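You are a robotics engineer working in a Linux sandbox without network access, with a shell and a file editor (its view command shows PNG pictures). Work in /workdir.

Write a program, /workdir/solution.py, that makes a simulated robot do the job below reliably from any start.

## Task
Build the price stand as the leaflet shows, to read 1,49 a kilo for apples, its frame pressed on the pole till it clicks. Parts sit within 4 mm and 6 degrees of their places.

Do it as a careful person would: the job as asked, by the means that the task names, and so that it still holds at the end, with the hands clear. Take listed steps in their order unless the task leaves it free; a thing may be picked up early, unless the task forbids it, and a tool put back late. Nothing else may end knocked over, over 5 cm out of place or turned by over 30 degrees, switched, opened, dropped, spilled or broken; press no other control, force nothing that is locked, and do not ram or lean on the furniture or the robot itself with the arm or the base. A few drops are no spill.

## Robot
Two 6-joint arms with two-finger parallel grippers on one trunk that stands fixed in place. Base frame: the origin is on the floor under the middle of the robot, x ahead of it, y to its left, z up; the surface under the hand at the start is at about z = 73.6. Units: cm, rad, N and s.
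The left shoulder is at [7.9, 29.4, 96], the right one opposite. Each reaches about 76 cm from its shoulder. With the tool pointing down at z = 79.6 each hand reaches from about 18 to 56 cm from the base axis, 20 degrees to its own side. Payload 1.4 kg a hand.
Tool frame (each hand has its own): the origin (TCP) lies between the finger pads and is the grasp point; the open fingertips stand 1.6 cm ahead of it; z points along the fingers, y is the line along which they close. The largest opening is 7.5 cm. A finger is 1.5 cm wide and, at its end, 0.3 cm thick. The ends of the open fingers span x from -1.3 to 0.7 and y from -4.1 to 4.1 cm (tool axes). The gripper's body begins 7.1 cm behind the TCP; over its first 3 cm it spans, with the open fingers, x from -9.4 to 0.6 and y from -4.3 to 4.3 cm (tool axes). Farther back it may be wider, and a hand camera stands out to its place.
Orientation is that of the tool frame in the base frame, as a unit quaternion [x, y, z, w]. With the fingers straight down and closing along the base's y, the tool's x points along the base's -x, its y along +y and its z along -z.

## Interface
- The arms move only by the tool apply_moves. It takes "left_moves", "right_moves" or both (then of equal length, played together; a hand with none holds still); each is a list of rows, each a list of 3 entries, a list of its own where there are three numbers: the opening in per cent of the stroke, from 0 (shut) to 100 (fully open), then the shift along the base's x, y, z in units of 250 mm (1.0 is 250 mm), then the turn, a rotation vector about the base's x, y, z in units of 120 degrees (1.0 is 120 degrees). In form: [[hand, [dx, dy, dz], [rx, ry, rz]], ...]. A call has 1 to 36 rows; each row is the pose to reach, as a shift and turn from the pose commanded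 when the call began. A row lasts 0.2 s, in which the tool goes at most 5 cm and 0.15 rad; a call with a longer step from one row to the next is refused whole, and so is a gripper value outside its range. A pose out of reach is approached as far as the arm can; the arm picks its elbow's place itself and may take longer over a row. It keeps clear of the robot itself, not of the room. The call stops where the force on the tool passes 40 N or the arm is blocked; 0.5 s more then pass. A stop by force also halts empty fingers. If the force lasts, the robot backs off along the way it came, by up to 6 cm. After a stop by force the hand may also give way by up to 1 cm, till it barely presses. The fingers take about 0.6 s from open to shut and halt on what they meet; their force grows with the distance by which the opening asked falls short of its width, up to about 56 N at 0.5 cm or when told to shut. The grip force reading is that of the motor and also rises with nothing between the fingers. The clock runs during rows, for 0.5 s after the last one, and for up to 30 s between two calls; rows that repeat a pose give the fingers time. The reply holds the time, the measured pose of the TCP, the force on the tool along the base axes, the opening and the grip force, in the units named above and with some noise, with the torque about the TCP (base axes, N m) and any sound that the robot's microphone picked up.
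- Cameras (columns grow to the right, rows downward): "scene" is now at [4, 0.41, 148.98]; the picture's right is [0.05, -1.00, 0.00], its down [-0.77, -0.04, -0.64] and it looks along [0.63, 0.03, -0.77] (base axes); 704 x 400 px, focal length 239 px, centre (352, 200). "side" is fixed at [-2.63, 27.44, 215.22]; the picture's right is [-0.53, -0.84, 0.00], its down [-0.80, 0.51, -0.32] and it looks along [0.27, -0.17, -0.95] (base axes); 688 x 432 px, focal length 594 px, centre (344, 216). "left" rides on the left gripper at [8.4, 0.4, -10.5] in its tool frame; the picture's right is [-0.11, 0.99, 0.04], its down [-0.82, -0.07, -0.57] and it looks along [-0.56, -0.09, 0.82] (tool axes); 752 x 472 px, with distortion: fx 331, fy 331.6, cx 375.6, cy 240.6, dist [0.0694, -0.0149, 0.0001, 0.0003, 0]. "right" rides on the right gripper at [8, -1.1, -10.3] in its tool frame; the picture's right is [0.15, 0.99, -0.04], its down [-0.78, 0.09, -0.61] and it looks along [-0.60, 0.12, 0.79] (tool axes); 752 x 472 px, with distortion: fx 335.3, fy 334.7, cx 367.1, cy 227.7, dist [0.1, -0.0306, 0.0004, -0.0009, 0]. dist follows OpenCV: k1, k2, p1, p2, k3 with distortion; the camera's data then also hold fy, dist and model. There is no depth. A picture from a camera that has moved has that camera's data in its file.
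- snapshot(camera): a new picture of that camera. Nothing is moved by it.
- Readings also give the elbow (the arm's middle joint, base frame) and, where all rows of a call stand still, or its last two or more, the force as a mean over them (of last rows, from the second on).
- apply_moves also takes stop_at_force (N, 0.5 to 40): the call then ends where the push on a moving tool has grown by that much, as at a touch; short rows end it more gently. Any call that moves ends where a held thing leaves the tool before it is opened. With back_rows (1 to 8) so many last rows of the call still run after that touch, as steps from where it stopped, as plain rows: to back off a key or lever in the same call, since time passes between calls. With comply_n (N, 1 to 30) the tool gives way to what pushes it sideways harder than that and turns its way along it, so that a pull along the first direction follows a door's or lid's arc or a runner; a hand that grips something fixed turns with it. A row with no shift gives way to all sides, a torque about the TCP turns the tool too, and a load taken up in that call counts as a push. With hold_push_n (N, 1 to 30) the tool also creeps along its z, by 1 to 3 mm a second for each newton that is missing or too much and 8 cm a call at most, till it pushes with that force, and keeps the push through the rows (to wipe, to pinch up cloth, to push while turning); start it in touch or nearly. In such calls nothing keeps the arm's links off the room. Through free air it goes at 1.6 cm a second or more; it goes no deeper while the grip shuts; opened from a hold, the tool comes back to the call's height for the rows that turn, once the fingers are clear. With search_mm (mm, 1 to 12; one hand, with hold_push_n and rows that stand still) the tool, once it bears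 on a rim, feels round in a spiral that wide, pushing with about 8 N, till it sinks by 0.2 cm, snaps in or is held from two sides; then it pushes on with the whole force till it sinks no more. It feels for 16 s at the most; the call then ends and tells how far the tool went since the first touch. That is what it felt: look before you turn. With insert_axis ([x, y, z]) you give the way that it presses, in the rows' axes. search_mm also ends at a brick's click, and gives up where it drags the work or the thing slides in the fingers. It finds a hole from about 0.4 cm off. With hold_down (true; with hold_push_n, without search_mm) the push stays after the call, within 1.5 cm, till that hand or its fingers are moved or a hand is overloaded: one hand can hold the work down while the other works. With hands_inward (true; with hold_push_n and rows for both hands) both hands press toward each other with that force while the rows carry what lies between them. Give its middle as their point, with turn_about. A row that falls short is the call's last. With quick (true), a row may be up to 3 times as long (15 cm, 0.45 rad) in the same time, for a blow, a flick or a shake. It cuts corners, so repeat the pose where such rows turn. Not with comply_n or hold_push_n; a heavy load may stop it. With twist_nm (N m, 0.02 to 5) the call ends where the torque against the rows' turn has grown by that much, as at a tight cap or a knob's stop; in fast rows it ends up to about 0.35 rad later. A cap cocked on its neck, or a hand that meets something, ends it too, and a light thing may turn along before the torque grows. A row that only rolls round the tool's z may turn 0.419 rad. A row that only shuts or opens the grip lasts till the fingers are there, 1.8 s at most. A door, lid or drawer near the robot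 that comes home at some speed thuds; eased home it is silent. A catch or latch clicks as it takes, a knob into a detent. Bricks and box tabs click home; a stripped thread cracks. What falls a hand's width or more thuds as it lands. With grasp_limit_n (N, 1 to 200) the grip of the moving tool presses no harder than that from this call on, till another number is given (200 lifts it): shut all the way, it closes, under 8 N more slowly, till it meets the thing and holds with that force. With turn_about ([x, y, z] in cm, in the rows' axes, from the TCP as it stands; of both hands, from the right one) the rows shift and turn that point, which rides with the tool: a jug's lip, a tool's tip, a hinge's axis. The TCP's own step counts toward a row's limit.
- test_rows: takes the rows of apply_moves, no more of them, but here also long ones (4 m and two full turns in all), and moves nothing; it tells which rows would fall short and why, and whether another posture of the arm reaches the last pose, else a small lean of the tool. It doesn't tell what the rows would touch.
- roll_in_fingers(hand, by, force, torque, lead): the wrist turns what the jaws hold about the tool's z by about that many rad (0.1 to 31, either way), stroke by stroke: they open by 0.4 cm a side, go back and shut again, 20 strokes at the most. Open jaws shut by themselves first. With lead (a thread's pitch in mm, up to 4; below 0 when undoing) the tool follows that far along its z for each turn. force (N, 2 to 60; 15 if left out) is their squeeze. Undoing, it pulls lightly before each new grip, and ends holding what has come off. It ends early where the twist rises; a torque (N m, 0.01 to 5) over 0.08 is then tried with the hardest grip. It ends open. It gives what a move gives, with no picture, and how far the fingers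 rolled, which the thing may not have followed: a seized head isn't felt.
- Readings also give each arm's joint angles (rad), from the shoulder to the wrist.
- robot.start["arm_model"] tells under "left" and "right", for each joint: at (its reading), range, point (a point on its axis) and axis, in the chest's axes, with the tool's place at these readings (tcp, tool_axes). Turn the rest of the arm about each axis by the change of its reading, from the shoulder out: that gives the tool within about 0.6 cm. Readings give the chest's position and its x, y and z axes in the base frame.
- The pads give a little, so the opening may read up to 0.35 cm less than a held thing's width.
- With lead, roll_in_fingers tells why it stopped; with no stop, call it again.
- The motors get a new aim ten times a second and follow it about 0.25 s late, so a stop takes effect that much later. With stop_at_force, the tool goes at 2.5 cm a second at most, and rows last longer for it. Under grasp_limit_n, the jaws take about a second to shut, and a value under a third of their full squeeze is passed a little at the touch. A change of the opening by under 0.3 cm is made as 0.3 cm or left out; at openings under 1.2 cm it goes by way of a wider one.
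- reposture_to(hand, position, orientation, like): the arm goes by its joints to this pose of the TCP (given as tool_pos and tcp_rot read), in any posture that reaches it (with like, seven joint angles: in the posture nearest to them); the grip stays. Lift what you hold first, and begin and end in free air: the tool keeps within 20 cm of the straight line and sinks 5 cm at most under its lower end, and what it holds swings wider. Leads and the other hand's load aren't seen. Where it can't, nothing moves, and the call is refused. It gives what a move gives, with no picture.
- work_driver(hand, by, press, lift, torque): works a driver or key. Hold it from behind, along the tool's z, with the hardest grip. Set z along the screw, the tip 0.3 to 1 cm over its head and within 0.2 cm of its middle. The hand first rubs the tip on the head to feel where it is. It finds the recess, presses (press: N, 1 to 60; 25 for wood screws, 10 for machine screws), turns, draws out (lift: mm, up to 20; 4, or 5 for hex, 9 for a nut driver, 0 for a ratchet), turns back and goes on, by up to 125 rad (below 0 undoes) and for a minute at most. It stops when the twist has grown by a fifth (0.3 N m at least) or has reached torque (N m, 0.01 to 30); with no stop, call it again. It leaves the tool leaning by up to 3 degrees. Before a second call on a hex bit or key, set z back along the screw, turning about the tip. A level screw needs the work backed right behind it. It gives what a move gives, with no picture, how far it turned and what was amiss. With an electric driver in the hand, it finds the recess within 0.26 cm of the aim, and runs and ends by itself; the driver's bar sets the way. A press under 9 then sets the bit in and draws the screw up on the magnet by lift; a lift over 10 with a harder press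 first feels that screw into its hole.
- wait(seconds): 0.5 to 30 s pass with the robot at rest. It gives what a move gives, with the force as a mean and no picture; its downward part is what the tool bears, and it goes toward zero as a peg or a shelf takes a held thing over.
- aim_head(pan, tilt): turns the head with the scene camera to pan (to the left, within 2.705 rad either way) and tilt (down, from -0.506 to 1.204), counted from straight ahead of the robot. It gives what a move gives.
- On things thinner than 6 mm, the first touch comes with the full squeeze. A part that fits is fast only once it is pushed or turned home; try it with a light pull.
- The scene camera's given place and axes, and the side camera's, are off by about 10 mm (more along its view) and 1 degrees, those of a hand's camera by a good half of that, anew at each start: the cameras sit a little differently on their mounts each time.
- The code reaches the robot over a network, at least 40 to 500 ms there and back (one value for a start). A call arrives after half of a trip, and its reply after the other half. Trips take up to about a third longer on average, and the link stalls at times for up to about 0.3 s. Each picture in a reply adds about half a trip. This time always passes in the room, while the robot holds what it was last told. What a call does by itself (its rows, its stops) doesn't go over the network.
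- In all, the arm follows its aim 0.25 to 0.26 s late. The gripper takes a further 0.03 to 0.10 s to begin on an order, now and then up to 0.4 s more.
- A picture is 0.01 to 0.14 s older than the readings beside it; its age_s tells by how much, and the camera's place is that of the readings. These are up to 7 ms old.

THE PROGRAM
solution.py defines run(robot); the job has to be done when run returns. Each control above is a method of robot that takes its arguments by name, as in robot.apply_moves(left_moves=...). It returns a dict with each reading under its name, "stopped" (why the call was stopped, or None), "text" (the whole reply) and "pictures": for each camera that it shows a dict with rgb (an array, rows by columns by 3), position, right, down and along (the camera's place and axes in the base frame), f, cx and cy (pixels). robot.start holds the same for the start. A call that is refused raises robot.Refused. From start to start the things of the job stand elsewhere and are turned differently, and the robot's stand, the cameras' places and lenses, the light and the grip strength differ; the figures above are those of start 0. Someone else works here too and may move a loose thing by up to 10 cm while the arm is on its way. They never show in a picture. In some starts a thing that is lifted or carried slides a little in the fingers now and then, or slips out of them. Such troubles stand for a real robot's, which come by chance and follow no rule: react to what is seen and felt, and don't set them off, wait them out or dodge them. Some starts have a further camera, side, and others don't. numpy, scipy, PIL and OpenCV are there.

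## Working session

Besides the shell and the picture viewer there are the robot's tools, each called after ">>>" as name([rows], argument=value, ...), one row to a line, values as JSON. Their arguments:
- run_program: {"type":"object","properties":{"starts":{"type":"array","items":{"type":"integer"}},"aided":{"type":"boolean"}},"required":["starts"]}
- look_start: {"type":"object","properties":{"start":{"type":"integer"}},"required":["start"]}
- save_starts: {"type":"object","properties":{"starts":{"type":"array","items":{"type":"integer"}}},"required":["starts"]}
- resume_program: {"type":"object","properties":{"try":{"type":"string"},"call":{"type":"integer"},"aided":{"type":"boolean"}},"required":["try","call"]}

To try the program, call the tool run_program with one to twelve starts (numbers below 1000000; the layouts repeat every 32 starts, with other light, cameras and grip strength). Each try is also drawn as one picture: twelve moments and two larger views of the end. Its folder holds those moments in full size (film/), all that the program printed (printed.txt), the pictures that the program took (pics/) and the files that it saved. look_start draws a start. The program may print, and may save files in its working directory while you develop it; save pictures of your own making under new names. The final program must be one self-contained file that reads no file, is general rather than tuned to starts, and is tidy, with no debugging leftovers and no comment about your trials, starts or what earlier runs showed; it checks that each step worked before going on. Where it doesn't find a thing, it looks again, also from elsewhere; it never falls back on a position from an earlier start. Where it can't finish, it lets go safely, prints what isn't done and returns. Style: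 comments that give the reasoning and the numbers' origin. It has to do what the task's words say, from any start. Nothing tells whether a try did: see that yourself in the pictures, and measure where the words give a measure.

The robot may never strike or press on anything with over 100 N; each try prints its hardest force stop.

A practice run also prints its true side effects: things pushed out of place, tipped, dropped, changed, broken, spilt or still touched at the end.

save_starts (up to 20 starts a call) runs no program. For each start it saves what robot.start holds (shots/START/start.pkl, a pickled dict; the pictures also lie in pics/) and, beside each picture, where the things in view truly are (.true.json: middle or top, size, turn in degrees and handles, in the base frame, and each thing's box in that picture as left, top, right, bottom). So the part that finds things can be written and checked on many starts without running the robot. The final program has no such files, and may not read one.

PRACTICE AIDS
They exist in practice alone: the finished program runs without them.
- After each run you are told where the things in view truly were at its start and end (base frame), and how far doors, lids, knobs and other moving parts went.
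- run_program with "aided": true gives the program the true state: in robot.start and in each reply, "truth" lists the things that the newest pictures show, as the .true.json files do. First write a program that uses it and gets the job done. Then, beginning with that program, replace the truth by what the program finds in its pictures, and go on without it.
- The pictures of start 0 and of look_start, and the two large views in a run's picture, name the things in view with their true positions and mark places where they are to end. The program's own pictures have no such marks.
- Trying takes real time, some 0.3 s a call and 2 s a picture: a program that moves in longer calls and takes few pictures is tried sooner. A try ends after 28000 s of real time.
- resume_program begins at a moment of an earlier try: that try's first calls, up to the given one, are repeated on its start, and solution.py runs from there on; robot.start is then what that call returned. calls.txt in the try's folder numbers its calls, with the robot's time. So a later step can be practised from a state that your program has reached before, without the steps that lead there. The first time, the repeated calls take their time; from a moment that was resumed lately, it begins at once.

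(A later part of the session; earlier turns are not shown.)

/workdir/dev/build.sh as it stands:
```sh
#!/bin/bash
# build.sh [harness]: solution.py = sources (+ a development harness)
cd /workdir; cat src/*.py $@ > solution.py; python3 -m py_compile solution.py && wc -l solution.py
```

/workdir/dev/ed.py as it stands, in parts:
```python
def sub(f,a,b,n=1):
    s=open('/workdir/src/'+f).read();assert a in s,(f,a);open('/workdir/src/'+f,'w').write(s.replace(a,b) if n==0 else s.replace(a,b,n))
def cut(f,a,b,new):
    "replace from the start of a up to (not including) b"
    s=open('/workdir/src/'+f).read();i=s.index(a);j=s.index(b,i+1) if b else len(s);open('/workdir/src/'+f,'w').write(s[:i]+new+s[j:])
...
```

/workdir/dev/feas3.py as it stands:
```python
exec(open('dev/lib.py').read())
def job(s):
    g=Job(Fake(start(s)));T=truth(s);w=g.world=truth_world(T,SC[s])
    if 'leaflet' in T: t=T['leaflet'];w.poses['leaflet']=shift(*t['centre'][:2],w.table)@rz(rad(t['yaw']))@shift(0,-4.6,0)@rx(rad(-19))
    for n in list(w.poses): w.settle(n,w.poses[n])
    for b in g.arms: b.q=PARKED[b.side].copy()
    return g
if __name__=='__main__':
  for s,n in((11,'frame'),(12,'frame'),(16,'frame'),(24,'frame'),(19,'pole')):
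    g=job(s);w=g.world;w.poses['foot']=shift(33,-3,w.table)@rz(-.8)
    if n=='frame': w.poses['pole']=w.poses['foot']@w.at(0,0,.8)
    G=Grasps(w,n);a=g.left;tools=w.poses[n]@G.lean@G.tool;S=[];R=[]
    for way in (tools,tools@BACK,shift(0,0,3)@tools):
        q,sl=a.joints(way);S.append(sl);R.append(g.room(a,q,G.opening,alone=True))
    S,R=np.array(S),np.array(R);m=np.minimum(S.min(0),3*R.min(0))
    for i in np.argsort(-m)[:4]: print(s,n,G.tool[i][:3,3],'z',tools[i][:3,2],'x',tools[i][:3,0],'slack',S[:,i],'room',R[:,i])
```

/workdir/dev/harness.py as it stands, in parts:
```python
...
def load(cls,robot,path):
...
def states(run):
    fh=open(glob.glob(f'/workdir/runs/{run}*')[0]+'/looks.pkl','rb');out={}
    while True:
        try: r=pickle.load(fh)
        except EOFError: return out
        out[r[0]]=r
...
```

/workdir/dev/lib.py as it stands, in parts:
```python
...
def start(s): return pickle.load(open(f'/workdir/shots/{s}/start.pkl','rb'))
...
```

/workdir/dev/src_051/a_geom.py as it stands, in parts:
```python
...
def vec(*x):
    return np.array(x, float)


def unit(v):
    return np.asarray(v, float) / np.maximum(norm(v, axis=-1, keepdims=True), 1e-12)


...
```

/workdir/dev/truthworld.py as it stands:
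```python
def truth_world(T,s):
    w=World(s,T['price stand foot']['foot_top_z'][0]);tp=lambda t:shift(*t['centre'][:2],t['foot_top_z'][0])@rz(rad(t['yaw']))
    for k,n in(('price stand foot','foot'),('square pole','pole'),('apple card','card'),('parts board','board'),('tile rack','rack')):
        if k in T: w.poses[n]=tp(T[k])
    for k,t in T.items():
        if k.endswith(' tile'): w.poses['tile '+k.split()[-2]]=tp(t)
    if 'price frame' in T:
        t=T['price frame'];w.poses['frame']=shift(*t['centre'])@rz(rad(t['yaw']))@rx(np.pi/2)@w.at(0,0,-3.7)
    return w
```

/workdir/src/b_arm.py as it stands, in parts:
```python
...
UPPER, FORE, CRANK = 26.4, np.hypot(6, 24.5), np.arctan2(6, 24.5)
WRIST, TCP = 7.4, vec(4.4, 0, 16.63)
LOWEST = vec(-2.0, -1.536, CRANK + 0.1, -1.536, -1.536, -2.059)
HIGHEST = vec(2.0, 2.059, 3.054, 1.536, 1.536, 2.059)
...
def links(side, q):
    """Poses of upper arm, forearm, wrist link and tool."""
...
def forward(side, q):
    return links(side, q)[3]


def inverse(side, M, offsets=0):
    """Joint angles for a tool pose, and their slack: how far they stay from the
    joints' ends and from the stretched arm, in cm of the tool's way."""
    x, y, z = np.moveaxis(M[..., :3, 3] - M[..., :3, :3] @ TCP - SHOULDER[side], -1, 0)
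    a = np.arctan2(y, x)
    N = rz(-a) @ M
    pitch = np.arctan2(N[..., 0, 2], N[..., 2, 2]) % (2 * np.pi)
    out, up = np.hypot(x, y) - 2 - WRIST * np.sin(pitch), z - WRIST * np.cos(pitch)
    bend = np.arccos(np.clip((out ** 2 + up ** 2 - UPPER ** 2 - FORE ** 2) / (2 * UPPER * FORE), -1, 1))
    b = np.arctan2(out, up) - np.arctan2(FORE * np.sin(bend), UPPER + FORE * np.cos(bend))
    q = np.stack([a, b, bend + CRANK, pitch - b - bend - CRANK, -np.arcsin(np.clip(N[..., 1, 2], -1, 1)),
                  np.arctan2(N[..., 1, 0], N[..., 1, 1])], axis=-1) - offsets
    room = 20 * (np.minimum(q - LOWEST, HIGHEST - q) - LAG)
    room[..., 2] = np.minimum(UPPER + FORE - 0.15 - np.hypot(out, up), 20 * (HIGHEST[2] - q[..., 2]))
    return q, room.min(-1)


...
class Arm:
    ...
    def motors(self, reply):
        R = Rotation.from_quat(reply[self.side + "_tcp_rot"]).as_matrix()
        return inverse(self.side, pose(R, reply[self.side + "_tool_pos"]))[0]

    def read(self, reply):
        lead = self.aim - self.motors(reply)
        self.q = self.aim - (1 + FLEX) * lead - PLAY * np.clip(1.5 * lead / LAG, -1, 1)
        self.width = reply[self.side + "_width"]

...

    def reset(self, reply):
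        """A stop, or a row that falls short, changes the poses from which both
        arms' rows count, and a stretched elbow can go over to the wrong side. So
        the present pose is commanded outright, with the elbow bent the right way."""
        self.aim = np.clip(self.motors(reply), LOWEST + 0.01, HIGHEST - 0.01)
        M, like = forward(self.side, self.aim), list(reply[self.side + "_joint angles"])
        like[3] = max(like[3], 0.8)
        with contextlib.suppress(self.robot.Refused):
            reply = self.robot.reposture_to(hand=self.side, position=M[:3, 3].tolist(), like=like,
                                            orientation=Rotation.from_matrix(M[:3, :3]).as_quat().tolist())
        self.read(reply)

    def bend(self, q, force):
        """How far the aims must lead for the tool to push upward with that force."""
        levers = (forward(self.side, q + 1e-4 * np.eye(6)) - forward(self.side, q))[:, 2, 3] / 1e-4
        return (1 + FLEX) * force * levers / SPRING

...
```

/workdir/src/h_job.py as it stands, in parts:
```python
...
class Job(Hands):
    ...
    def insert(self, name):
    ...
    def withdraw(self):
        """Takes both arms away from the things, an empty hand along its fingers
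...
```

>>> resume_program(try="051_start510", call=55)

```text
start 510: the program ran to its end; ended at 181 s after 12 calls; force stops 0; side effects: price pole is still touched; picture: runs/057_start510/film.png
truly, at the start (base frame, cm): price stand foot middle [48.9, 5.4, 76.6], turned -101.0 degrees; square pole middle [57.9, 24.0, 80.4], turned 105.0 degrees; figure one tile middle [45.8, -26.8, 78.9], turned -71.0 degrees; figure four tile middle [53.4, -24.1, 78.9], turned -71.0 degrees; figure nine tile middle [40.9, -12.7, 78.9], turned -71.0 degrees; kilo tile middle [48.8, -9.9, 78.9], turned -71.0 degrees; apple card middle [60.5, 39.3, 82.4], turned -82.0 degrees; price frame middle [46.4, 27.8, 76.7], turned -20.0 degrees; figure seven tile middle [43.4, -19.7, 78.9], turned -71.0 degrees; figure six tile middle [51.2, -17.0, 78.9], turned -71.0 degrees; tile rack middle [47.2, -18.4, 76.3], turned -71.0 degrees; parts board middle [56.3, 35.6, 76.7], turned -82.0 degrees
truly, at the end (base frame, cm): price stand foot middle [33.0, -34.5, 76.6], turned -44.0 degrees; square pole middle [54.9, 43.3, 101.0], turned 110.0 degrees; figure one tile middle [45.8, -26.8, 78.9], turned -71.0 degrees; figure four tile middle [53.4, -24.1, 78.9], turned -71.0 degrees; figure nine tile middle [40.9, -12.7, 78.9], turned -71.0 degrees; kilo tile middle [48.8, -9.9, 78.9], turned -71.0 degrees; apple card middle [60.5, 39.3, 82.4], turned -82.0 degrees; price frame middle [46.4, 27.8, 76.7], turned -20.0 degrees; parts board middle [56.3, 35.6, 76.7], turned -82.0 degrees; figure seven tile middle [43.4, -19.7, 78.9], turned -71.0 degrees
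[1.272, 1.534, 0.0, 0.086, 0.485, 1.991, 0.321]
   [50] reposture_to: NOTE elbow left 0.126
[1.272, 1.517, 0.0, 0.126, 0.45, 1.993, 0.323] [32.24, -36.42, 86.51]
   [51] reposture_to: NOTE elbow left 0.126
[1.272, 1.517, 0.0, 0.126, 0.45, 1.993, 0.323] [32.24, -36.42, 86.5]
   [52] apply_moves: NOTE elbow left 0.126
   [53] reposture_to: NOTE elbow left 0.188
   [54] reposture_to: NOTE elbow left 0.15
   [55] apply_moves: NOTE elbow left 0.138
   mv[55] r travel 16.5 miss [-0.1  -0.04 -0.22] q [-3  4  4  0  1 -2] F [0.2, -1.7, -1.0]
   [56] apply_moves: NOTE ['stopped in row 36 (left hand): the arm was blocked; the commanded pose is now the measured one']
   [56] apply_moves: NOTE elbow left 0.037
   [57] reposture_to: NOTE elbow left 0.056
   [58] reposture_to: NOTE elbow left 0.056
   [59] apply_moves: NOTE ['left hand out of reach, approached as far as the arm can: row 4 (row 4: joint 3, 4 at its end (1 is at the shoulder); short by 1.3 cm and 0.017 rad)']
   [59] apply_moves: NOTE elbow left 0.084
   [60] reposture_to: NOTE elbow left 0.07
   [61] reposture_to: NOTE elbow left 0.07
[-0.236, 1.035, 0.0, 0.07, 1.51, 1.696, 0.08]
```

```bash
cd /workdir && cat > /tmp/e.py <<'E'
exec(open('/workdir/dev/ed.py').read())
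cut('b_arm.py','    def reset(self, reply):','    def bend(','''    def reset(self, reply):
        """A stop, or a row that falls short, changes the poses from which both arms'
        rows count. So the present pose is commanded outright; or, if a stretched
        elbow has gone over to the wrong side, one 1 cm nearer, which needs the right one."""
        angles = reply[self.side + "_joint angles"]
        self.aim = self.motors(reply) + (angles[3] < CRANK) * vec(0, -0.17, 0.32, -0.15, 0, 0)
        self.aim = np.clip(self.aim, LOWEST + 0.01, HIGHEST - 0.01)
        M = forward(self.side, self.aim)
        with contextlib.suppress(self.robot.Refused):
            reply = self.robot.reposture_to(hand=self.side, position=M[:3, 3].tolist(), like=angles,
                                            orientation=Rotation.from_matrix(M[:3, :3]).as_quat().tolist())
        self.read(reply)

''')
E
python3 /tmp/e.py; dev/build.sh dev/harness.py dev/x_9.py
```

```text
2460 solution.py
```

>>> resume_program(try="051_start510", call=55)

```text
start 510: the program crashed; ended at 164 s after 5 calls; force stops 0; side effects: price pole is still touched; picture: runs/058_start510/film.png
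truly, at the start (base frame, cm): price stand foot middle [48.9, 5.4, 76.6], turned -101.0 degrees; square pole middle [57.9, 24.0, 80.4], turned 105.0 degrees; figure one tile middle [45.8, -26.8, 78.9], turned -71.0 degrees; figure four tile middle [53.4, -24.1, 78.9], turned -71.0 degrees; figure nine tile middle [40.9, -12.7, 78.9], turned -71.0 degrees; kilo tile middle [48.8, -9.9, 78.9], turned -71.0 degrees; apple card middle [60.5, 39.3, 82.4], turned -82.0 degrees; price frame middle [46.4, 27.8, 76.7], turned -20.0 degrees; figure seven tile middle [43.4, -19.7, 78.9], turned -71.0 degrees; figure six tile middle [51.2, -17.0, 78.9], turned -71.0 degrees; tile rack middle [47.2, -18.4, 76.3], turned -71.0 degrees; parts board middle [56.3, 35.6, 76.7], turned -82.0 degrees
truly, at the end (base frame, cm): price stand foot middle [33.0, -34.5, 76.6], turned -44.0 degrees; square pole middle [32.4, -33.6, 83.7], turned 47.0 degrees; figure one tile middle [45.8, -26.8, 78.9], turned -71.0 degrees; figure four tile middle [53.4, -24.1, 78.9], turned -71.0 degrees; figure nine tile middle [40.9, -12.7, 78.9], turned -71.0 degrees; kilo tile middle [48.8, -9.9, 78.9], turned -71.0 degrees; apple card middle [60.5, 39.3, 82.4], turned -82.0 degrees; price frame middle [46.4, 27.8, 76.7], turned -20.0 degrees; figure seven tile middle [43.4, -19.7, 78.9], turned -71.0 degrees; tile rack middle [47.2, -18.4, 76.3], turned -71.0 degrees; figure six tile middle [51.2, -17.0, 78.9], turned -71.0 degrees
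[1.272, 1.534, 0.0, 0.086, 0.485, 1.991, 0.321]
   [50] reposture_to: NOTE elbow left 0.045
[1.274, 1.513, 0.0, 0.045, 0.545, 1.993, 0.323] [31.96, -35.89, 88.43]
   [51] reposture_to: NOTE elbow left 0.045
[1.274, 1.513, 0.0, 0.045, 0.555, 1.993, 0.323] [31.92, -35.72, 88.24]
   [52] apply_moves: NOTE elbow left 0.045
   [53] reposture_to: NOTE elbow left 0.047
   [54] reposture_to: NOTE elbow left 0.047
Traceback (most recent call last):
  File "solution.py", line 2460, in run
    g.withdraw();print(g.robot.rep['left_joint angles'])
    ~~~~~~~~~~^^
  File "solution.py", line 2251, in withdraw
    arm.send([arm.aim])     # the fingers go on shutting
    ~~~~~~~~^^^^^^^^^^^
  File "solution.py", line 323, in send
    raise Trouble(f"the {self.side} arm was stopped ({reply['stopped'] or 'out of reach'})")
sol.Trouble: the left arm was stopped (out of reach)
```

```bash
cd /workdir && cat dev/feas4.py | head -30; (OMP_NUM_THREADS=1 timeout 550 python3 dev/feas4.py 30 6 17 20 7 > /tmp/a.txt &  OMP_NUM_THREADS=1 timeout 550 python3 dev/feas4.py 19 23 15 31 0 > /tmp/b.txt; wait); cat /tmp/a.txt /tmp/b.txt | cut -c1-260
```

```text
# best option for each part in each layout
exec(open('dev/feas3.py').read().split("if __name__")[0])
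BR={s%32:find_brink(View(p),c,t) for s,p,c,t in pickle.load(open('/workdir/dev/heads.pkl','rb'))}
for s in map(int,sys.argv[1:]):
    try: g=job(s)
    except Exception as e: print(s,'skip',repr(e));continue
    g.brink=BR[s%32];w=g.world;t=time.time();g.choose_station();w.poses["foot"]=g.station;out=f"{s:2d} {g.station[:2,3]} {np.degrees(yaw_of(g.station)):.0f} {time.time()-t:.0f}s"
    for name,joint in list(JOINTS.items())[1:]:
        goals=w.poses[joint.parent]@g.seats(name);G=Grasps(w,kind_of(name))
        if name in w.poses:
            for g.daring in (0,.5,1):
                o=g.plan(name,G,goals)
                if o: break
            H=o and np.isinf(g.put_costs(o[1],name,G.tool,G.width,goals).min(0)[o[2]])
            out+=f' {name[-4:]}:'+(f'{o[0]:.0f}{o[1].side[0]}{"H" if H else ""}{"!" if g.daring else ""}' if o else 'NONE')
        w.poses[name],w.rests[name]=goals[0],(joint.parent,SEATED,None)
    print(out,flush=True)
30 [38.  4.] -65 18s pole:4l rame:8lH  one:3r four:5r nine:2r kilo:3r card:10l
 6 [34. 36.] -25 17s pole:2l rame:8rH  one:5l four:8l nine:2l kilo:3l card:8l
17 [36. 10.] -5 21s pole:4l rame:8lH  one:2r four:3r nine:2l kilo:2l card:12lH
20 [28. -6.] -5 22s pole:2l rame:7lH  one:2r four:2r nine:2r kilo:3r card:7lH
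 7 [28.  6.] -25 19s pole:4l rame:8rH  one:2r four:3r nine:2r kilo:4r card:5l
19 [32. -8.] -45 18s pole:10l rame:8lH  one:2r four:2r nine:2r kilo:2r card:2l
23 [32.  0.] -45 20s pole:3l rame:8lH  one:2r four:3r nine:2l kilo:6l card:2l
15 [35.7  9.7] -6 21s pole:4l rame:8lH  one:2r four:3r nine:5l kilo:3r card:6lH
31 [34. -6.] -25 18s pole:4l rame:8lH  one:2r four:3r nine:2r kilo:3r card:3l
 0 [28.  8.] -45 21s pole:2l rame:8lH  one:2r four:2r nine:2r kilo:2r card:2l
```

```bash
cd /workdir && cat > /tmp/e.py <<'E'
exec(open('/workdir/dev/ed.py').read())
cut('b_arm.py','    def reset(self, reply):','    def bend(','''    def reset(self, reply):
        """A stop, or a row that falls short, changes the poses from which both arms'
        rows count. So the present pose is commanded outright; or, if a stretched
        elbow has gone over to the wrong side, one 2.5 cm nearer, which needs the right one."""
        angles = np.array(reply[self.side + "_joint angles"])
        fold = (angles[3] < CRANK) * vec(0, -0.3, 0.55, -0.25, 0, 0)
        self.aim = np.clip(self.motors(reply) + fold, LOWEST + 0.01, HIGHEST - 0.01)
        M, like = forward(self.side, self.aim), angles + 2 * np.insert(fold, 2, 0)      # the readings' third joint is fixed
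        with contextlib.suppress(self.robot.Refused):
            reply = self.robot.reposture_to(hand=self.side, position=M[:3, 3].tolist(), like=like.tolist(),
                                            orientation=Rotation.from_matrix(M[:3, :3]).as_quat().tolist())
        self.read(reply)

''')
E
python3 /tmp/e.py; dev/build.sh dev/harness.py dev/x_9.py
```

```text
2460 solution.py
```

>>> resume_program(try="051_start510", call=55)

```text
start 510: the program crashed; ended at 164 s after 5 calls; force stops 0; side effects: price pole is still touched; picture: runs/059_start510/film.png
truly, at the start (base frame, cm): price stand foot middle [48.9, 5.4, 76.6], turned -101.0 degrees; square pole middle [57.9, 24.0, 80.4], turned 105.0 degrees; figure one tile middle [45.8, -26.8, 78.9], turned -71.0 degrees; figure four tile middle [53.4, -24.1, 78.9], turned -71.0 degrees; figure nine tile middle [40.9, -12.7, 78.9], turned -71.0 degrees; kilo tile middle [48.8, -9.9, 78.9], turned -71.0 degrees; apple card middle [60.5, 39.3, 82.4], turned -82.0 degrees; price frame middle [46.4, 27.8, 76.7], turned -20.0 degrees; figure seven tile middle [43.4, -19.7, 78.9], turned -71.0 degrees; figure six tile middle [51.2, -17.0, 78.9], turned -71.0 degrees; tile rack middle [47.2, -18.4, 76.3], turned -71.0 degrees; parts board middle [56.3, 35.6, 76.7], turned -82.0 degrees
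truly, at the end (base frame, cm): price stand foot middle [33.0, -34.5, 76.6], turned -44.0 degrees; square pole middle [32.2, -33.0, 83.6], turned 47.0 degrees; figure one tile middle [45.8, -26.8, 78.9], turned -71.0 degrees; figure four tile middle [53.4, -24.1, 78.9], turned -71.0 degrees; figure nine tile middle [40.9, -12.7, 78.9], turned -71.0 degrees; kilo tile middle [48.8, -9.9, 78.9], turned -71.0 degrees; apple card middle [60.5, 39.3, 82.4], turned -82.0 degrees; price frame middle [46.4, 27.8, 76.7], turned -20.0 degrees; figure seven tile middle [43.4, -19.7, 78.9], turned -71.0 degrees; tile rack middle [47.2, -18.4, 76.3], turned -71.0 degrees; figure six tile middle [51.2, -17.0, 78.9], turned -71.0 degrees
[1.272, 1.534, 0.0, 0.086, 0.485, 1.991, 0.321]
   [50] reposture_to: NOTE elbow left 0.047
[1.274, 1.504, 0.0, 0.047, 0.592, 1.993, 0.323] [31.75, -35.25, 88.19]
   [51] reposture_to: NOTE elbow left 0.047
[1.274, 1.504, 0.0, 0.047, 0.595, 1.993, 0.323] [31.75, -35.19, 88.13]
   [52] apply_moves: NOTE elbow left 0.047
   [53] reposture_to: NOTE elbow left 0.045
   [54] reposture_to: NOTE elbow left 0.045
Traceback (most recent call last):
  File "solution.py", line 2460, in run
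    g.withdraw();print(g.robot.rep['left_joint angles'])
    ~~~~~~~~~~^^
  File "solution.py", line 2251, in withdraw
    arm.send([arm.aim])     # the fingers go on shutting
    ~~~~~~~~^^^^^^^^^^^
  File "solution.py", line 323, in send
    raise Trouble(f"the {self.side} arm was stopped ({reply['stopped'] or 'out of reach'})")
sol.Trouble: the left arm was stopped (out of reach)
```

```bash
cd /workdir && cat > dev/x_9.py <<'E'
def run(robot):
    g=load(Job,robot,states('051_start510')[49][1]);a=g.left
    q=a.motors(robot.start);ang=np.array(robot.start['left_joint angles']);print(q)
    for k in (0.55,0.8,1.2):
        aim=q+k*vec(0,-0.6,1,-0.4,0,0);M=forward('left',aim);like=ang.copy();like[[1,3,4]]=aim[1:4]
        try: r=robot.reposture_to(hand='left',position=M[:3,3].tolist(),like=like.tolist(),orientation=Rotation.from_matrix(M[:3,:3]).as_quat().tolist())
        except robot.Refused as e: print('refused',e);continue
        print(k,M[:3,3],like,r['left_joint angles'],r['left_tool_pos'],r['t'],r['text'][:150])
        if r['left_joint angles'][3]>0.3: break
E
dev/build.sh dev/harness.py dev/x_9.py
```

```text
2464 solution.py
```

>>> resume_program(try="051_start510", call=55)

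```text
start 510: the program ran to its end; ended at 163 s after 3 calls; force stops 0; side effects: price pole is still touched; picture: runs/060_start510/film.png
truly, at the start (base frame, cm): price stand foot middle [48.9, 5.4, 76.6], turned -101.0 degrees; square pole middle [57.9, 24.0, 80.4], turned 105.0 degrees; figure one tile middle [45.8, -26.8, 78.9], turned -71.0 degrees; figure four tile middle [53.4, -24.1, 78.9], turned -71.0 degrees; figure nine tile middle [40.9, -12.7, 78.9], turned -71.0 degrees; kilo tile middle [48.8, -9.9, 78.9], turned -71.0 degrees; apple card middle [60.5, 39.3, 82.4], turned -82.0 degrees; price frame middle [46.4, 27.8, 76.7], turned -20.0 degrees; figure seven tile middle [43.4, -19.7, 78.9], turned -71.0 degrees; figure six tile middle [51.2, -17.0, 78.9], turned -71.0 degrees; tile rack middle [47.2, -18.4, 76.3], turned -71.0 degrees; parts board middle [56.3, 35.6, 76.7], turned -82.0 degrees
truly, at the end (base frame, cm): price stand foot middle [33.0, -34.5, 76.6], turned -44.0 degrees; square pole middle [32.4, -33.7, 84.5], turned 47.0 degrees; figure one tile middle [45.8, -26.8, 78.9], turned -71.0 degrees; figure four tile middle [53.4, -24.1, 78.9], turned -71.0 degrees; figure nine tile middle [40.9, -12.7, 78.9], turned -71.0 degrees; kilo tile middle [48.8, -9.9, 78.9], turned -71.0 degrees; apple card middle [60.5, 39.3, 82.4], turned -82.0 degrees; price frame middle [46.4, 27.8, 76.7], turned -20.0 degrees; figure seven tile middle [43.4, -19.7, 78.9], turned -71.0 degrees; tile rack middle [47.2, -18.4, 76.3], turned -71.0 degrees; figure six tile middle [51.2, -17.0, 78.9], turned -71.0 degrees
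[-1.27  1.38  0.4   0.32 -0.42 -0.32]
0.55 [ 31.19 -32.89  89.07] [1.27 1.05 0.   0.95 0.1  1.99 0.32] [1.274, 1.496, 0.0, 0.047, 0.618, 1.991, 0.325] [31.63, -34.92, 88.29] 160.8 t: 160.8
left_tool_pos: [31.63, -34.92, 88.29]
left_tcp_rot: [0.306, 0.812, -0.202, 0.454]
left_ft_force: [1.6, -3.7, 0.6]
left_moment: [-0.03, -0.05,
0.8 [ 30.37 -30.2   89.9 ] [1.27 0.9  0.   1.2  0.   1.99 0.32] [1.274, 1.496, 0.0, 0.047, 0.621, 1.991, 0.326] [31.62, -34.85, 88.23] 161.7 t: 161.7
left_tool_pos: [31.62, -34.85, 88.23]
left_tcp_rot: [0.307, 0.813, -0.2, 0.453]
left_ft_force: [0.9, -3.7, -0.2]
left_moment: [-0.05, -0.02, 
1.2 [ 28.61 -24.53  90.58] [ 1.27  0.66  0.    1.6  -0.16  1.99  0.32] [1.274, 1.496, 0.0, 0.047, 0.621, 1.991, 0.326] [31.62, -34.85, 88.23] 162.8 t: 162.8
left_tool_pos: [31.62, -34.85, 88.23]
left_tcp_rot: [0.307, 0.813, -0.2, 0.453]
left_ft_force: [1.4, -3.3, -0.1]
left_moment: [-0.06, -0.01,
```

```bash
cd /workdir && cat > dev/x_9.py <<'E'
def run(robot):
    g=load(Job,robot,states('051_start510')[49][1]);a=g.left
    q=a.motors(robot.start);L=links('left',q);u=unit(L[2][:3,3]-L[0][:3,3])
    def go(ds):
        r=robot.apply_moves(left_moves=[[0,(d*u/25).tolist(),[0,0,0]] for d in ds])
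        print(ds,r['left_joint angles'],r['left_tool_pos'],r['t'],[l[:160] for l in r['text'].split('\n') if 'reach' in l or 'stopped' in l]);return r
    robot.apply_moves(left_moves=[[0,[0,0,0.04*k],[0,0,0]] for k in (1,2,3)])
    for d in (0.1,0.1,0.1,0.2,0.3,-0.3,-0.3,-0.3): r=go([d,d])
    for d in (0.5,1,2):
        r=go([d,d,-0.5,-0.5])
E
dev/build.sh dev/harness.py dev/x_9.py
```

```text
2465 solution.py
```

>>> resume_program(try="051_start510", call=55)

```text
start 510: the program ran to its end; ended at 171 s after 12 calls; force stops 0; side effects: price pole is still touched; picture: runs/061_start510/film.png
truly, at the start (base frame, cm): price stand foot middle [48.9, 5.4, 76.6], turned -101.0 degrees; square pole middle [57.9, 24.0, 80.4], turned 105.0 degrees; figure one tile middle [45.8, -26.8, 78.9], turned -71.0 degrees; figure four tile middle [53.4, -24.1, 78.9], turned -71.0 degrees; figure nine tile middle [40.9, -12.7, 78.9], turned -71.0 degrees; kilo tile middle [48.8, -9.9, 78.9], turned -71.0 degrees; apple card middle [60.5, 39.3, 82.4], turned -82.0 degrees; price frame middle [46.4, 27.8, 76.7], turned -20.0 degrees; figure seven tile middle [43.4, -19.7, 78.9], turned -71.0 degrees; figure six tile middle [51.2, -17.0, 78.9], turned -71.0 degrees; tile rack middle [47.2, -18.4, 76.3], turned -71.0 degrees; parts board middle [56.3, 35.6, 76.7], turned -82.0 degrees
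truly, at the end (base frame, cm): price stand foot middle [33.0, -34.5, 76.6], turned -44.0 degrees; square pole middle [32.5, -33.9, 82.8], turned 47.0 degrees; figure one tile middle [45.8, -26.8, 78.9], turned -71.0 degrees; figure four tile middle [53.4, -24.1, 78.9], turned -71.0 degrees; figure nine tile middle [40.9, -12.7, 78.9], turned -71.0 degrees; kilo tile middle [48.8, -9.9, 78.9], turned -71.0 degrees; apple card middle [60.5, 39.3, 82.4], turned -82.0 degrees; price frame middle [46.4, 27.8, 76.7], turned -20.0 degrees; figure seven tile middle [43.4, -19.7, 78.9], turned -71.0 degrees; tile rack middle [47.2, -18.4, 76.3], turned -71.0 degrees; figure six tile middle [51.2, -17.0, 78.9], turned -71.0 degrees
[0.1, 0.1] [1.271, 1.45, 0.0, 0.237, 0.433, 1.991, 0.321] [32.22, -35.99, 86.59] 161.6 []
[0.1, 0.1] [1.271, 1.447, 0.0, 0.243, 0.433, 1.991, 0.321] [32.21, -35.95, 86.61] 162.6 ['left hand out of reach, approached as far as the arm can: row 2 (row 2: the arm is stretched; short by 0.3 cm and 0.0 rad)']
[0.1, 0.1] [1.271, 1.449, 0.0, 0.241, 0.435, 1.991, 0.321] [32.21, -35.95, 86.62] 163.6 []
[0.2, 0.2] [1.271, 1.449, 0.0, 0.241, 0.435, 1.991, 0.321] [32.21, -35.95, 86.62] 164.4 ['left hand out of reach, approached as far as the arm can: row 1 (row 1: the arm is stretched; short by 0.3 cm and 0.0 rad)']
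[0.3, 0.3] [1.271, 1.449, 0.0, 0.241, 0.435, 1.991, 0.321] [32.21, -35.95, 86.62] 165.4 ['left hand out of reach, approached as far as the arm can: row 2 (row 2: the arm is stretched; short by 0.3 cm and 0.0 rad)']
[-0.3, -0.3] [1.271, 1.485, 0.0, 0.012, 0.541, 1.991, 0.321] [32.31, -36.28, 91.9] 166.4 []
[-0.3, -0.3] [1.271, 1.485, 0.0, 0.012, 0.55, 1.991, 0.321] [32.29, -36.16, 91.71] 167.4 []
[-0.3, -0.3] [1.271, 1.485, 0.0, 0.012, 0.55, 1.991, 0.321] [32.29, -36.16, 91.71] 168.2 ['left hand out of reach, approached as far as the arm can: row 1 (row 1: joint 3 at its end (1 is at the shoulder); short by 0.6 cm and 0.0 rad)']
[0.5, 0.5, -0.5, -0.5] [1.271, 1.487, 0.0, 0.037, 0.574, 1.991, 0.321] [32.06, -35.61, 90.11] 169.6 []
[1, 1, -0.5, -0.5] [1.271, 1.494, 0.0, 0.045, 0.583, 1.991, 0.321] [31.99, -35.39, 89.15] 170.4 ['left hand out of reach, approached as far as the arm can: row 1 (row 1: the arm is stretched; short by 0.4 cm and 0.0 rad)']
[2, 2, -0.5, -0.5] [1.271, 1.501, 0.0, 0.098, 0.562, 1.991, 0.321] [31.93, -35.15, 86.74] 171.2 ['left hand out of reach, approached as far as the arm can: row 1 (row 1: the arm is stretched; short by 2.0 cm and 0.0 rad)']
```

```bash
cd /workdir && cat > /tmp/e.py <<'E'
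exec(open('/workdir/dev/ed.py').read())
cut('b_arm.py','    def reset(self, reply):','    def bend(','''    def reset(self, reply):
        """A stop, or a row that falls short, changes the poses from which both
        arms' rows count. So the present pose is commanded outright. An elbow that
        is stretched past straight only comes back while the hand swings down, so
        then the arm is raised first."""
        flipped, q = reply[self.side + "_joint angles"][3] < CRANK, self.motors(reply)
        for change in (vec(0, -0.2, 0, 0.2, 0, 0), vec(0, -0.2, 0.3, -0.1, 0, 0)) if flipped else [0]:
            self.aim = np.clip(q + change, LOWEST + 0.01, HIGHEST - 0.01)
            M = forward(self.side, self.aim)
            with contextlib.suppress(self.robot.Refused):
                reply = self.robot.reposture_to(hand=self.side, position=M[:3, 3].tolist(),
                                                orientation=Rotation.from_matrix(M[:3, :3]).as_quat().tolist(),
                                                like=self.robot.start[self.side + "_joint angles"])
        self.read(reply)

''')
sub('b_arm.py','CRANK + 0.1,','CRANK + 0.2,')
sub('b_arm.py','UPPER + FORE - 0.15 -','UPPER + FORE - 0.3 -')
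E
python3 /tmp/e.py; cat > dev/x_9.py <<'E'
def run(robot):
    g=load(Job,robot,states('051_start510')[49][1])
    print(robot.start['left_joint angles']);g.robot.start={**robot.start,'left_joint angles':[0.319, 0.291, 0.0, 1.609, 1.227, 1.571, 0.314],'right_joint angles':[-0.503, 0.108, 0.0, 1.606, 1.44, 1.581, -0.49]}
    for a in g.arms: a.reset(robot.start);print(g.robot.rep['left_joint angles'],g.robot.rep['left_tool_pos'],a.q-a.aim)
    g.withdraw();print(g.robot.rep['left_joint angles'])
E
dev/build.sh dev/harness.py dev/x_9.py
```

```text
2462 solution.py
```

>>> resume_program(try="051_start510", call=55)

```text
start 510: the program crashed; ended at 166 s after 7 calls; force stops 0; side effects: price pole is still touched; picture: runs/062_start510/film.png
truly, at the start (base frame, cm): price stand foot middle [48.9, 5.4, 76.6], turned -101.0 degrees; square pole middle [57.9, 24.0, 80.4], turned 105.0 degrees; figure one tile middle [45.8, -26.8, 78.9], turned -71.0 degrees; figure four tile middle [53.4, -24.1, 78.9], turned -71.0 degrees; figure nine tile middle [40.9, -12.7, 78.9], turned -71.0 degrees; kilo tile middle [48.8, -9.9, 78.9], turned -71.0 degrees; apple card middle [60.5, 39.3, 82.4], turned -82.0 degrees; price frame middle [46.4, 27.8, 76.7], turned -20.0 degrees; figure seven tile middle [43.4, -19.7, 78.9], turned -71.0 degrees; figure six tile middle [51.2, -17.0, 78.9], turned -71.0 degrees; tile rack middle [47.2, -18.4, 76.3], turned -71.0 degrees; parts board middle [56.3, 35.6, 76.7], turned -82.0 degrees
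truly, at the end (base frame, cm): price stand foot middle [33.0, -34.5, 76.6], turned -44.0 degrees; square pole middle [31.7, -31.5, 89.2], turned 47.0 degrees; figure one tile middle [45.8, -26.8, 78.9], turned -71.0 degrees; figure four tile middle [53.4, -24.1, 78.9], turned -71.0 degrees; figure nine tile middle [40.9, -12.7, 78.9], turned -71.0 degrees; kilo tile middle [48.8, -9.9, 78.9], turned -71.0 degrees; apple card middle [60.5, 39.3, 82.4], turned -82.0 degrees; price frame middle [46.4, 27.8, 76.7], turned -20.0 degrees; figure seven tile middle [43.4, -19.7, 78.9], turned -71.0 degrees; tile rack middle [47.2, -18.4, 76.3], turned -71.0 degrees; figure six tile middle [51.2, -17.0, 78.9], turned -71.0 degrees
[1.272, 1.534, 0.0, 0.086, 0.485, 1.991, 0.321]
   [50] reposture_to: NOTE elbow left 0.038
   [51] reposture_to: NOTE elbow left 0.04
[1.274, 1.473, 0.0, 0.04, 0.651, 1.991, 0.323] [31.6, -34.59, 89.59] [-0.    0.11 -0.28  0.24 -0.   -0.  ]
   [52] reposture_to: NOTE elbow left 0.04
[1.274, 1.473, 0.0, 0.04, 0.649, 1.991, 0.323] [31.6, -34.59, 89.59] [ 0. -0.  0. -0. -0.  0.]
   [53] apply_moves: NOTE elbow left 0.04
   [54] reposture_to: NOTE elbow left 0.038
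   [55] reposture_to: NOTE elbow left 0.04
   [56] reposture_to: NOTE elbow left 0.04
Traceback (most recent call last):
  File "solution.py", line 2462, in run
    g.withdraw();print(g.robot.rep['left_joint angles'])
    ~~~~~~~~~~^^
  File "solution.py", line 2253, in withdraw
    arm.send([arm.aim])     # the fingers go on shutting
    ~~~~~~~~^^^^^^^^^^^
  File "solution.py", line 323, in send
    raise Trouble(f"the {self.side} arm was stopped ({reply['stopped'] or 'out of reach'})")
sol.Trouble: the left arm was stopped (out of reach)
```

```bash
cd /workdir && cat > dev/x_9.py <<'E'
def run(robot):
    g=load(Job,robot,states('051_start510')[49][1]);a=g.left
    q=a.motors(robot.start);L=links('left',q);R=L[0][:3,:3]
    def go(ds):
        r=robot.apply_moves(left_moves=[[0,(R@d/25).tolist(),[0,0,0]] for d in ds])
        print(ds,r['left_joint angles'],r['left_tool_pos'],r['t'],[l[:160] for l in r['text'].split('\n') if 'reach' in l or 'stopped' in l]);return r
    go([(-3,0,0),(-6,0,0.3),(-6,0,0.3),(-6,0,0.3),(-3,0,-1),(-3,0,-1)])
    go([(0,0,-1)]*2)
    for k in range(2):
        go([(0,0,3)]*2);go([(-1,0,-0.3)]*2)
        go([(-3,0,0.6),(-3,0,0.6),(0,0,-1),(0,0,-1)])
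E
dev/build.sh dev/harness.py dev/x_9.py
```

```text
2468 solution.py
```

>>> resume_program(try="051_start510", call=55)

```text
start 510: the program ran to its end; ended at 167 s after 8 calls; force stops 0; side effects: price pole is still touched; picture: runs/063_start510/film.png
truly, at the start (base frame, cm): price stand foot middle [48.9, 5.4, 76.6], turned -101.0 degrees; square pole middle [57.9, 24.0, 80.4], turned 105.0 degrees; figure one tile middle [45.8, -26.8, 78.9], turned -71.0 degrees; figure four tile middle [53.4, -24.1, 78.9], turned -71.0 degrees; figure nine tile middle [40.9, -12.7, 78.9], turned -71.0 degrees; kilo tile middle [48.8, -9.9, 78.9], turned -71.0 degrees; apple card middle [60.5, 39.3, 82.4], turned -82.0 degrees; price frame middle [46.4, 27.8, 76.7], turned -20.0 degrees; figure seven tile middle [43.4, -19.7, 78.9], turned -71.0 degrees; figure six tile middle [51.2, -17.0, 78.9], turned -71.0 degrees; tile rack middle [47.2, -18.4, 76.3], turned -71.0 degrees; parts board middle [56.3, 35.6, 76.7], turned -82.0 degrees
truly, at the end (base frame, cm): price stand foot middle [33.0, -34.5, 76.6], turned -44.0 degrees; square pole middle [32.2, -32.9, 88.0], turned 47.0 degrees; figure one tile middle [45.8, -26.8, 78.9], turned -71.0 degrees; figure four tile middle [53.4, -24.1, 78.9], turned -71.0 degrees; figure nine tile middle [40.9, -12.7, 78.9], turned -71.0 degrees; kilo tile middle [48.8, -9.9, 78.9], turned -71.0 degrees; apple card middle [60.5, 39.3, 82.4], turned -82.0 degrees; price frame middle [46.4, 27.8, 76.7], turned -20.0 degrees; figure seven tile middle [43.4, -19.7, 78.9], turned -71.0 degrees; tile rack middle [47.2, -18.4, 76.3], turned -71.0 degrees; figure six tile middle [51.2, -17.0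, 78.9], turned -71.0 degrees
[(-3, 0, 0), (-6, 0, 0.3), (-6, 0, 0.3), (-6, 0, 0.3), (-3, 0, -1), (-3, 0, -1)] [1.271, 1.443, 0.0, 0.037, 0.59, 1.991, 0.321] [32.06, -35.6, 92.77] 161.0 ['left hand out of reach, approached as far as the arm can: row 5 (row 5: joint 3 at its end (1 is at the shoulder); short by 2.2 cm and 0.0 rad)']
[(0, 0, -1), (0, 0, -1)] [1.271, 1.443, 0.0, 0.037, 0.593, 1.991, 0.321] [32.05, -35.54, 92.7] 161.8 ['left hand out of reach, approached as far as the arm can: row 1 (row 1: joint 3 at its end (1 is at the shoulder); short by 1.0 cm and 0.0 rad)']
[(0, 0, 3), (0, 0, 3)] [1.271, 1.452, 0.0, 0.117, 0.588, 1.991, 0.321] [31.87, -34.92, 88.89] 162.6 ['left hand out of reach, approached as far as the arm can: row 1 (row 1: the arm is stretched; short by 2.6 cm and 0.0 rad)']
[(-1, 0, -0.3), (-1, 0, -0.3)] [1.271, 1.438, 0.0, 0.037, 0.611, 1.99, 0.321] [31.99, -35.3, 92.72] 163.6 []
[(-3, 0, 0.6), (-3, 0, 0.6), (0, 0, -1), (0, 0, -1)] [1.271, 1.428, 0.0, 0.12, 0.628, 1.99, 0.321] [31.73, -34.43, 89.7] 164.4 ['left hand out of reach, approached as far as the arm can: row 1 (row 1: the arm is stretched; short by 1.7 cm and 0.0 rad)']
[(0, 0, 3), (0, 0, 3)] [1.271, 1.428, 0.0, 0.12, 0.628, 1.99, 0.321] [31.72, -34.43, 89.72] 165.2 ['left hand out of reach, approached as far as the arm can: row 1 (row 1: the arm is stretched; short by 2.9 cm and 0.0 rad)']
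[(-1, 0, -0.3), (-1, 0, -0.3)] [1.269, 1.412, 0.0, 0.037, 0.654, 1.99, 0.321] [31.86, -34.74, 93.73] 166.2 []
[(-3, 0, 0.6), (-3, 0, 0.6), (0, 0, -1), (0, 0, -1)] [1.269, 1.388, 0.0, 0.115, 0.67, 1.99, 0.319] [31.65, -34.0, 91.9] 167.0 ['left hand out of reach, approached as far as the arm can: row 1 (row 1: the arm is stretched; short by 1.9 cm and 0.0 rad)']
```

```bash
cd /workdir && cat > dev/x_9.py <<'E'
def run(robot):
    g=load(Job,robot,states('051_start510')[49][1]);a=g.left
    q=a.motors(robot.start)
    def rep(aim,**k):
        M=forward('left',aim)
        try: r=robot.reposture_to(hand='left',position=M[:3,3].tolist(),orientation=Rotation.from_matrix(M[:3,:3]).as_quat().tolist(),**k)
        except robot.Refused as e: print('refused',e);return 0
        print(aim,r['left_joint angles'],r['left_tool_pos'],r['t']);return r['left_joint angles'][3]>0.35
    s=q.copy();s[1]-=0.1;s[2]=CRANK
    rep(s)
    if rep(s+[0,0,0.25,0,0,0]): return
    if rep(s+[0,-0.7,1.2,-0.3,0,0]): return
    if rep(vec(-0.6,0.2,1.6,1.2,0,0),like=[0.6,0.2,0,1.6,1.2,1.57,0]): return
E
dev/build.sh dev/harness.py dev/x_9.py
```

```text
2470 solution.py
```

>>> resume_program(try="051_start510", call=55)

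```text
start 510: the program ran to its end; ended at 161 s after 2 calls; force stops 0; side effects: price pole is still touched; picture: runs/064_start510/film.png
truly, at the start (base frame, cm): price stand foot middle [48.9, 5.4, 76.6], turned -101.0 degrees; square pole middle [57.9, 24.0, 80.4], turned 105.0 degrees; figure one tile middle [45.8, -26.8, 78.9], turned -71.0 degrees; figure four tile middle [53.4, -24.1, 78.9], turned -71.0 degrees; figure nine tile middle [40.9, -12.7, 78.9], turned -71.0 degrees; kilo tile middle [48.8, -9.9, 78.9], turned -71.0 degrees; apple card middle [60.5, 39.3, 82.4], turned -82.0 degrees; price frame middle [46.4, 27.8, 76.7], turned -20.0 degrees; figure seven tile middle [43.4, -19.7, 78.9], turned -71.0 degrees; figure six tile middle [51.2, -17.0, 78.9], turned -71.0 degrees; tile rack middle [47.2, -18.4, 76.3], turned -71.0 degrees; parts board middle [56.3, 35.6, 76.7], turned -82.0 degrees
truly, at the end (base frame, cm): price stand foot middle [33.0, -34.5, 76.6], turned -44.0 degrees; square pole middle [32.5, -33.8, 83.9], turned 47.0 degrees; figure one tile middle [45.8, -26.8, 78.9], turned -71.0 degrees; figure four tile middle [53.4, -24.1, 78.9], turned -71.0 degrees; figure nine tile middle [40.9, -12.7, 78.9], turned -71.0 degrees; kilo tile middle [48.8, -9.9, 78.9], turned -71.0 degrees; apple card middle [60.5, 39.3, 82.4], turned -82.0 degrees; price frame middle [46.4, 27.8, 76.7], turned -20.0 degrees; figure seven tile middle [43.4, -19.7, 78.9], turned -71.0 degrees; tile rack middle [47.2, -18.4, 76.3], turned -71.0 degrees; figure six tile middle [51.2, -17.0, 78.9], turned -71.0 degrees
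[-1.27  1.28  0.24  0.32 -0.42 -0.32] [1.271, 1.314, 0.0, 0.211, 0.36, 1.995, 0.321] [32.73, -37.57, 98.69] 160.4
[-1.27  1.28  0.49  0.32 -0.42 -0.32] [1.272, 1.262, 0.0, 0.508, 0.314, 1.993, 0.323] [32.05, -35.72, 90.15] 161.3
```

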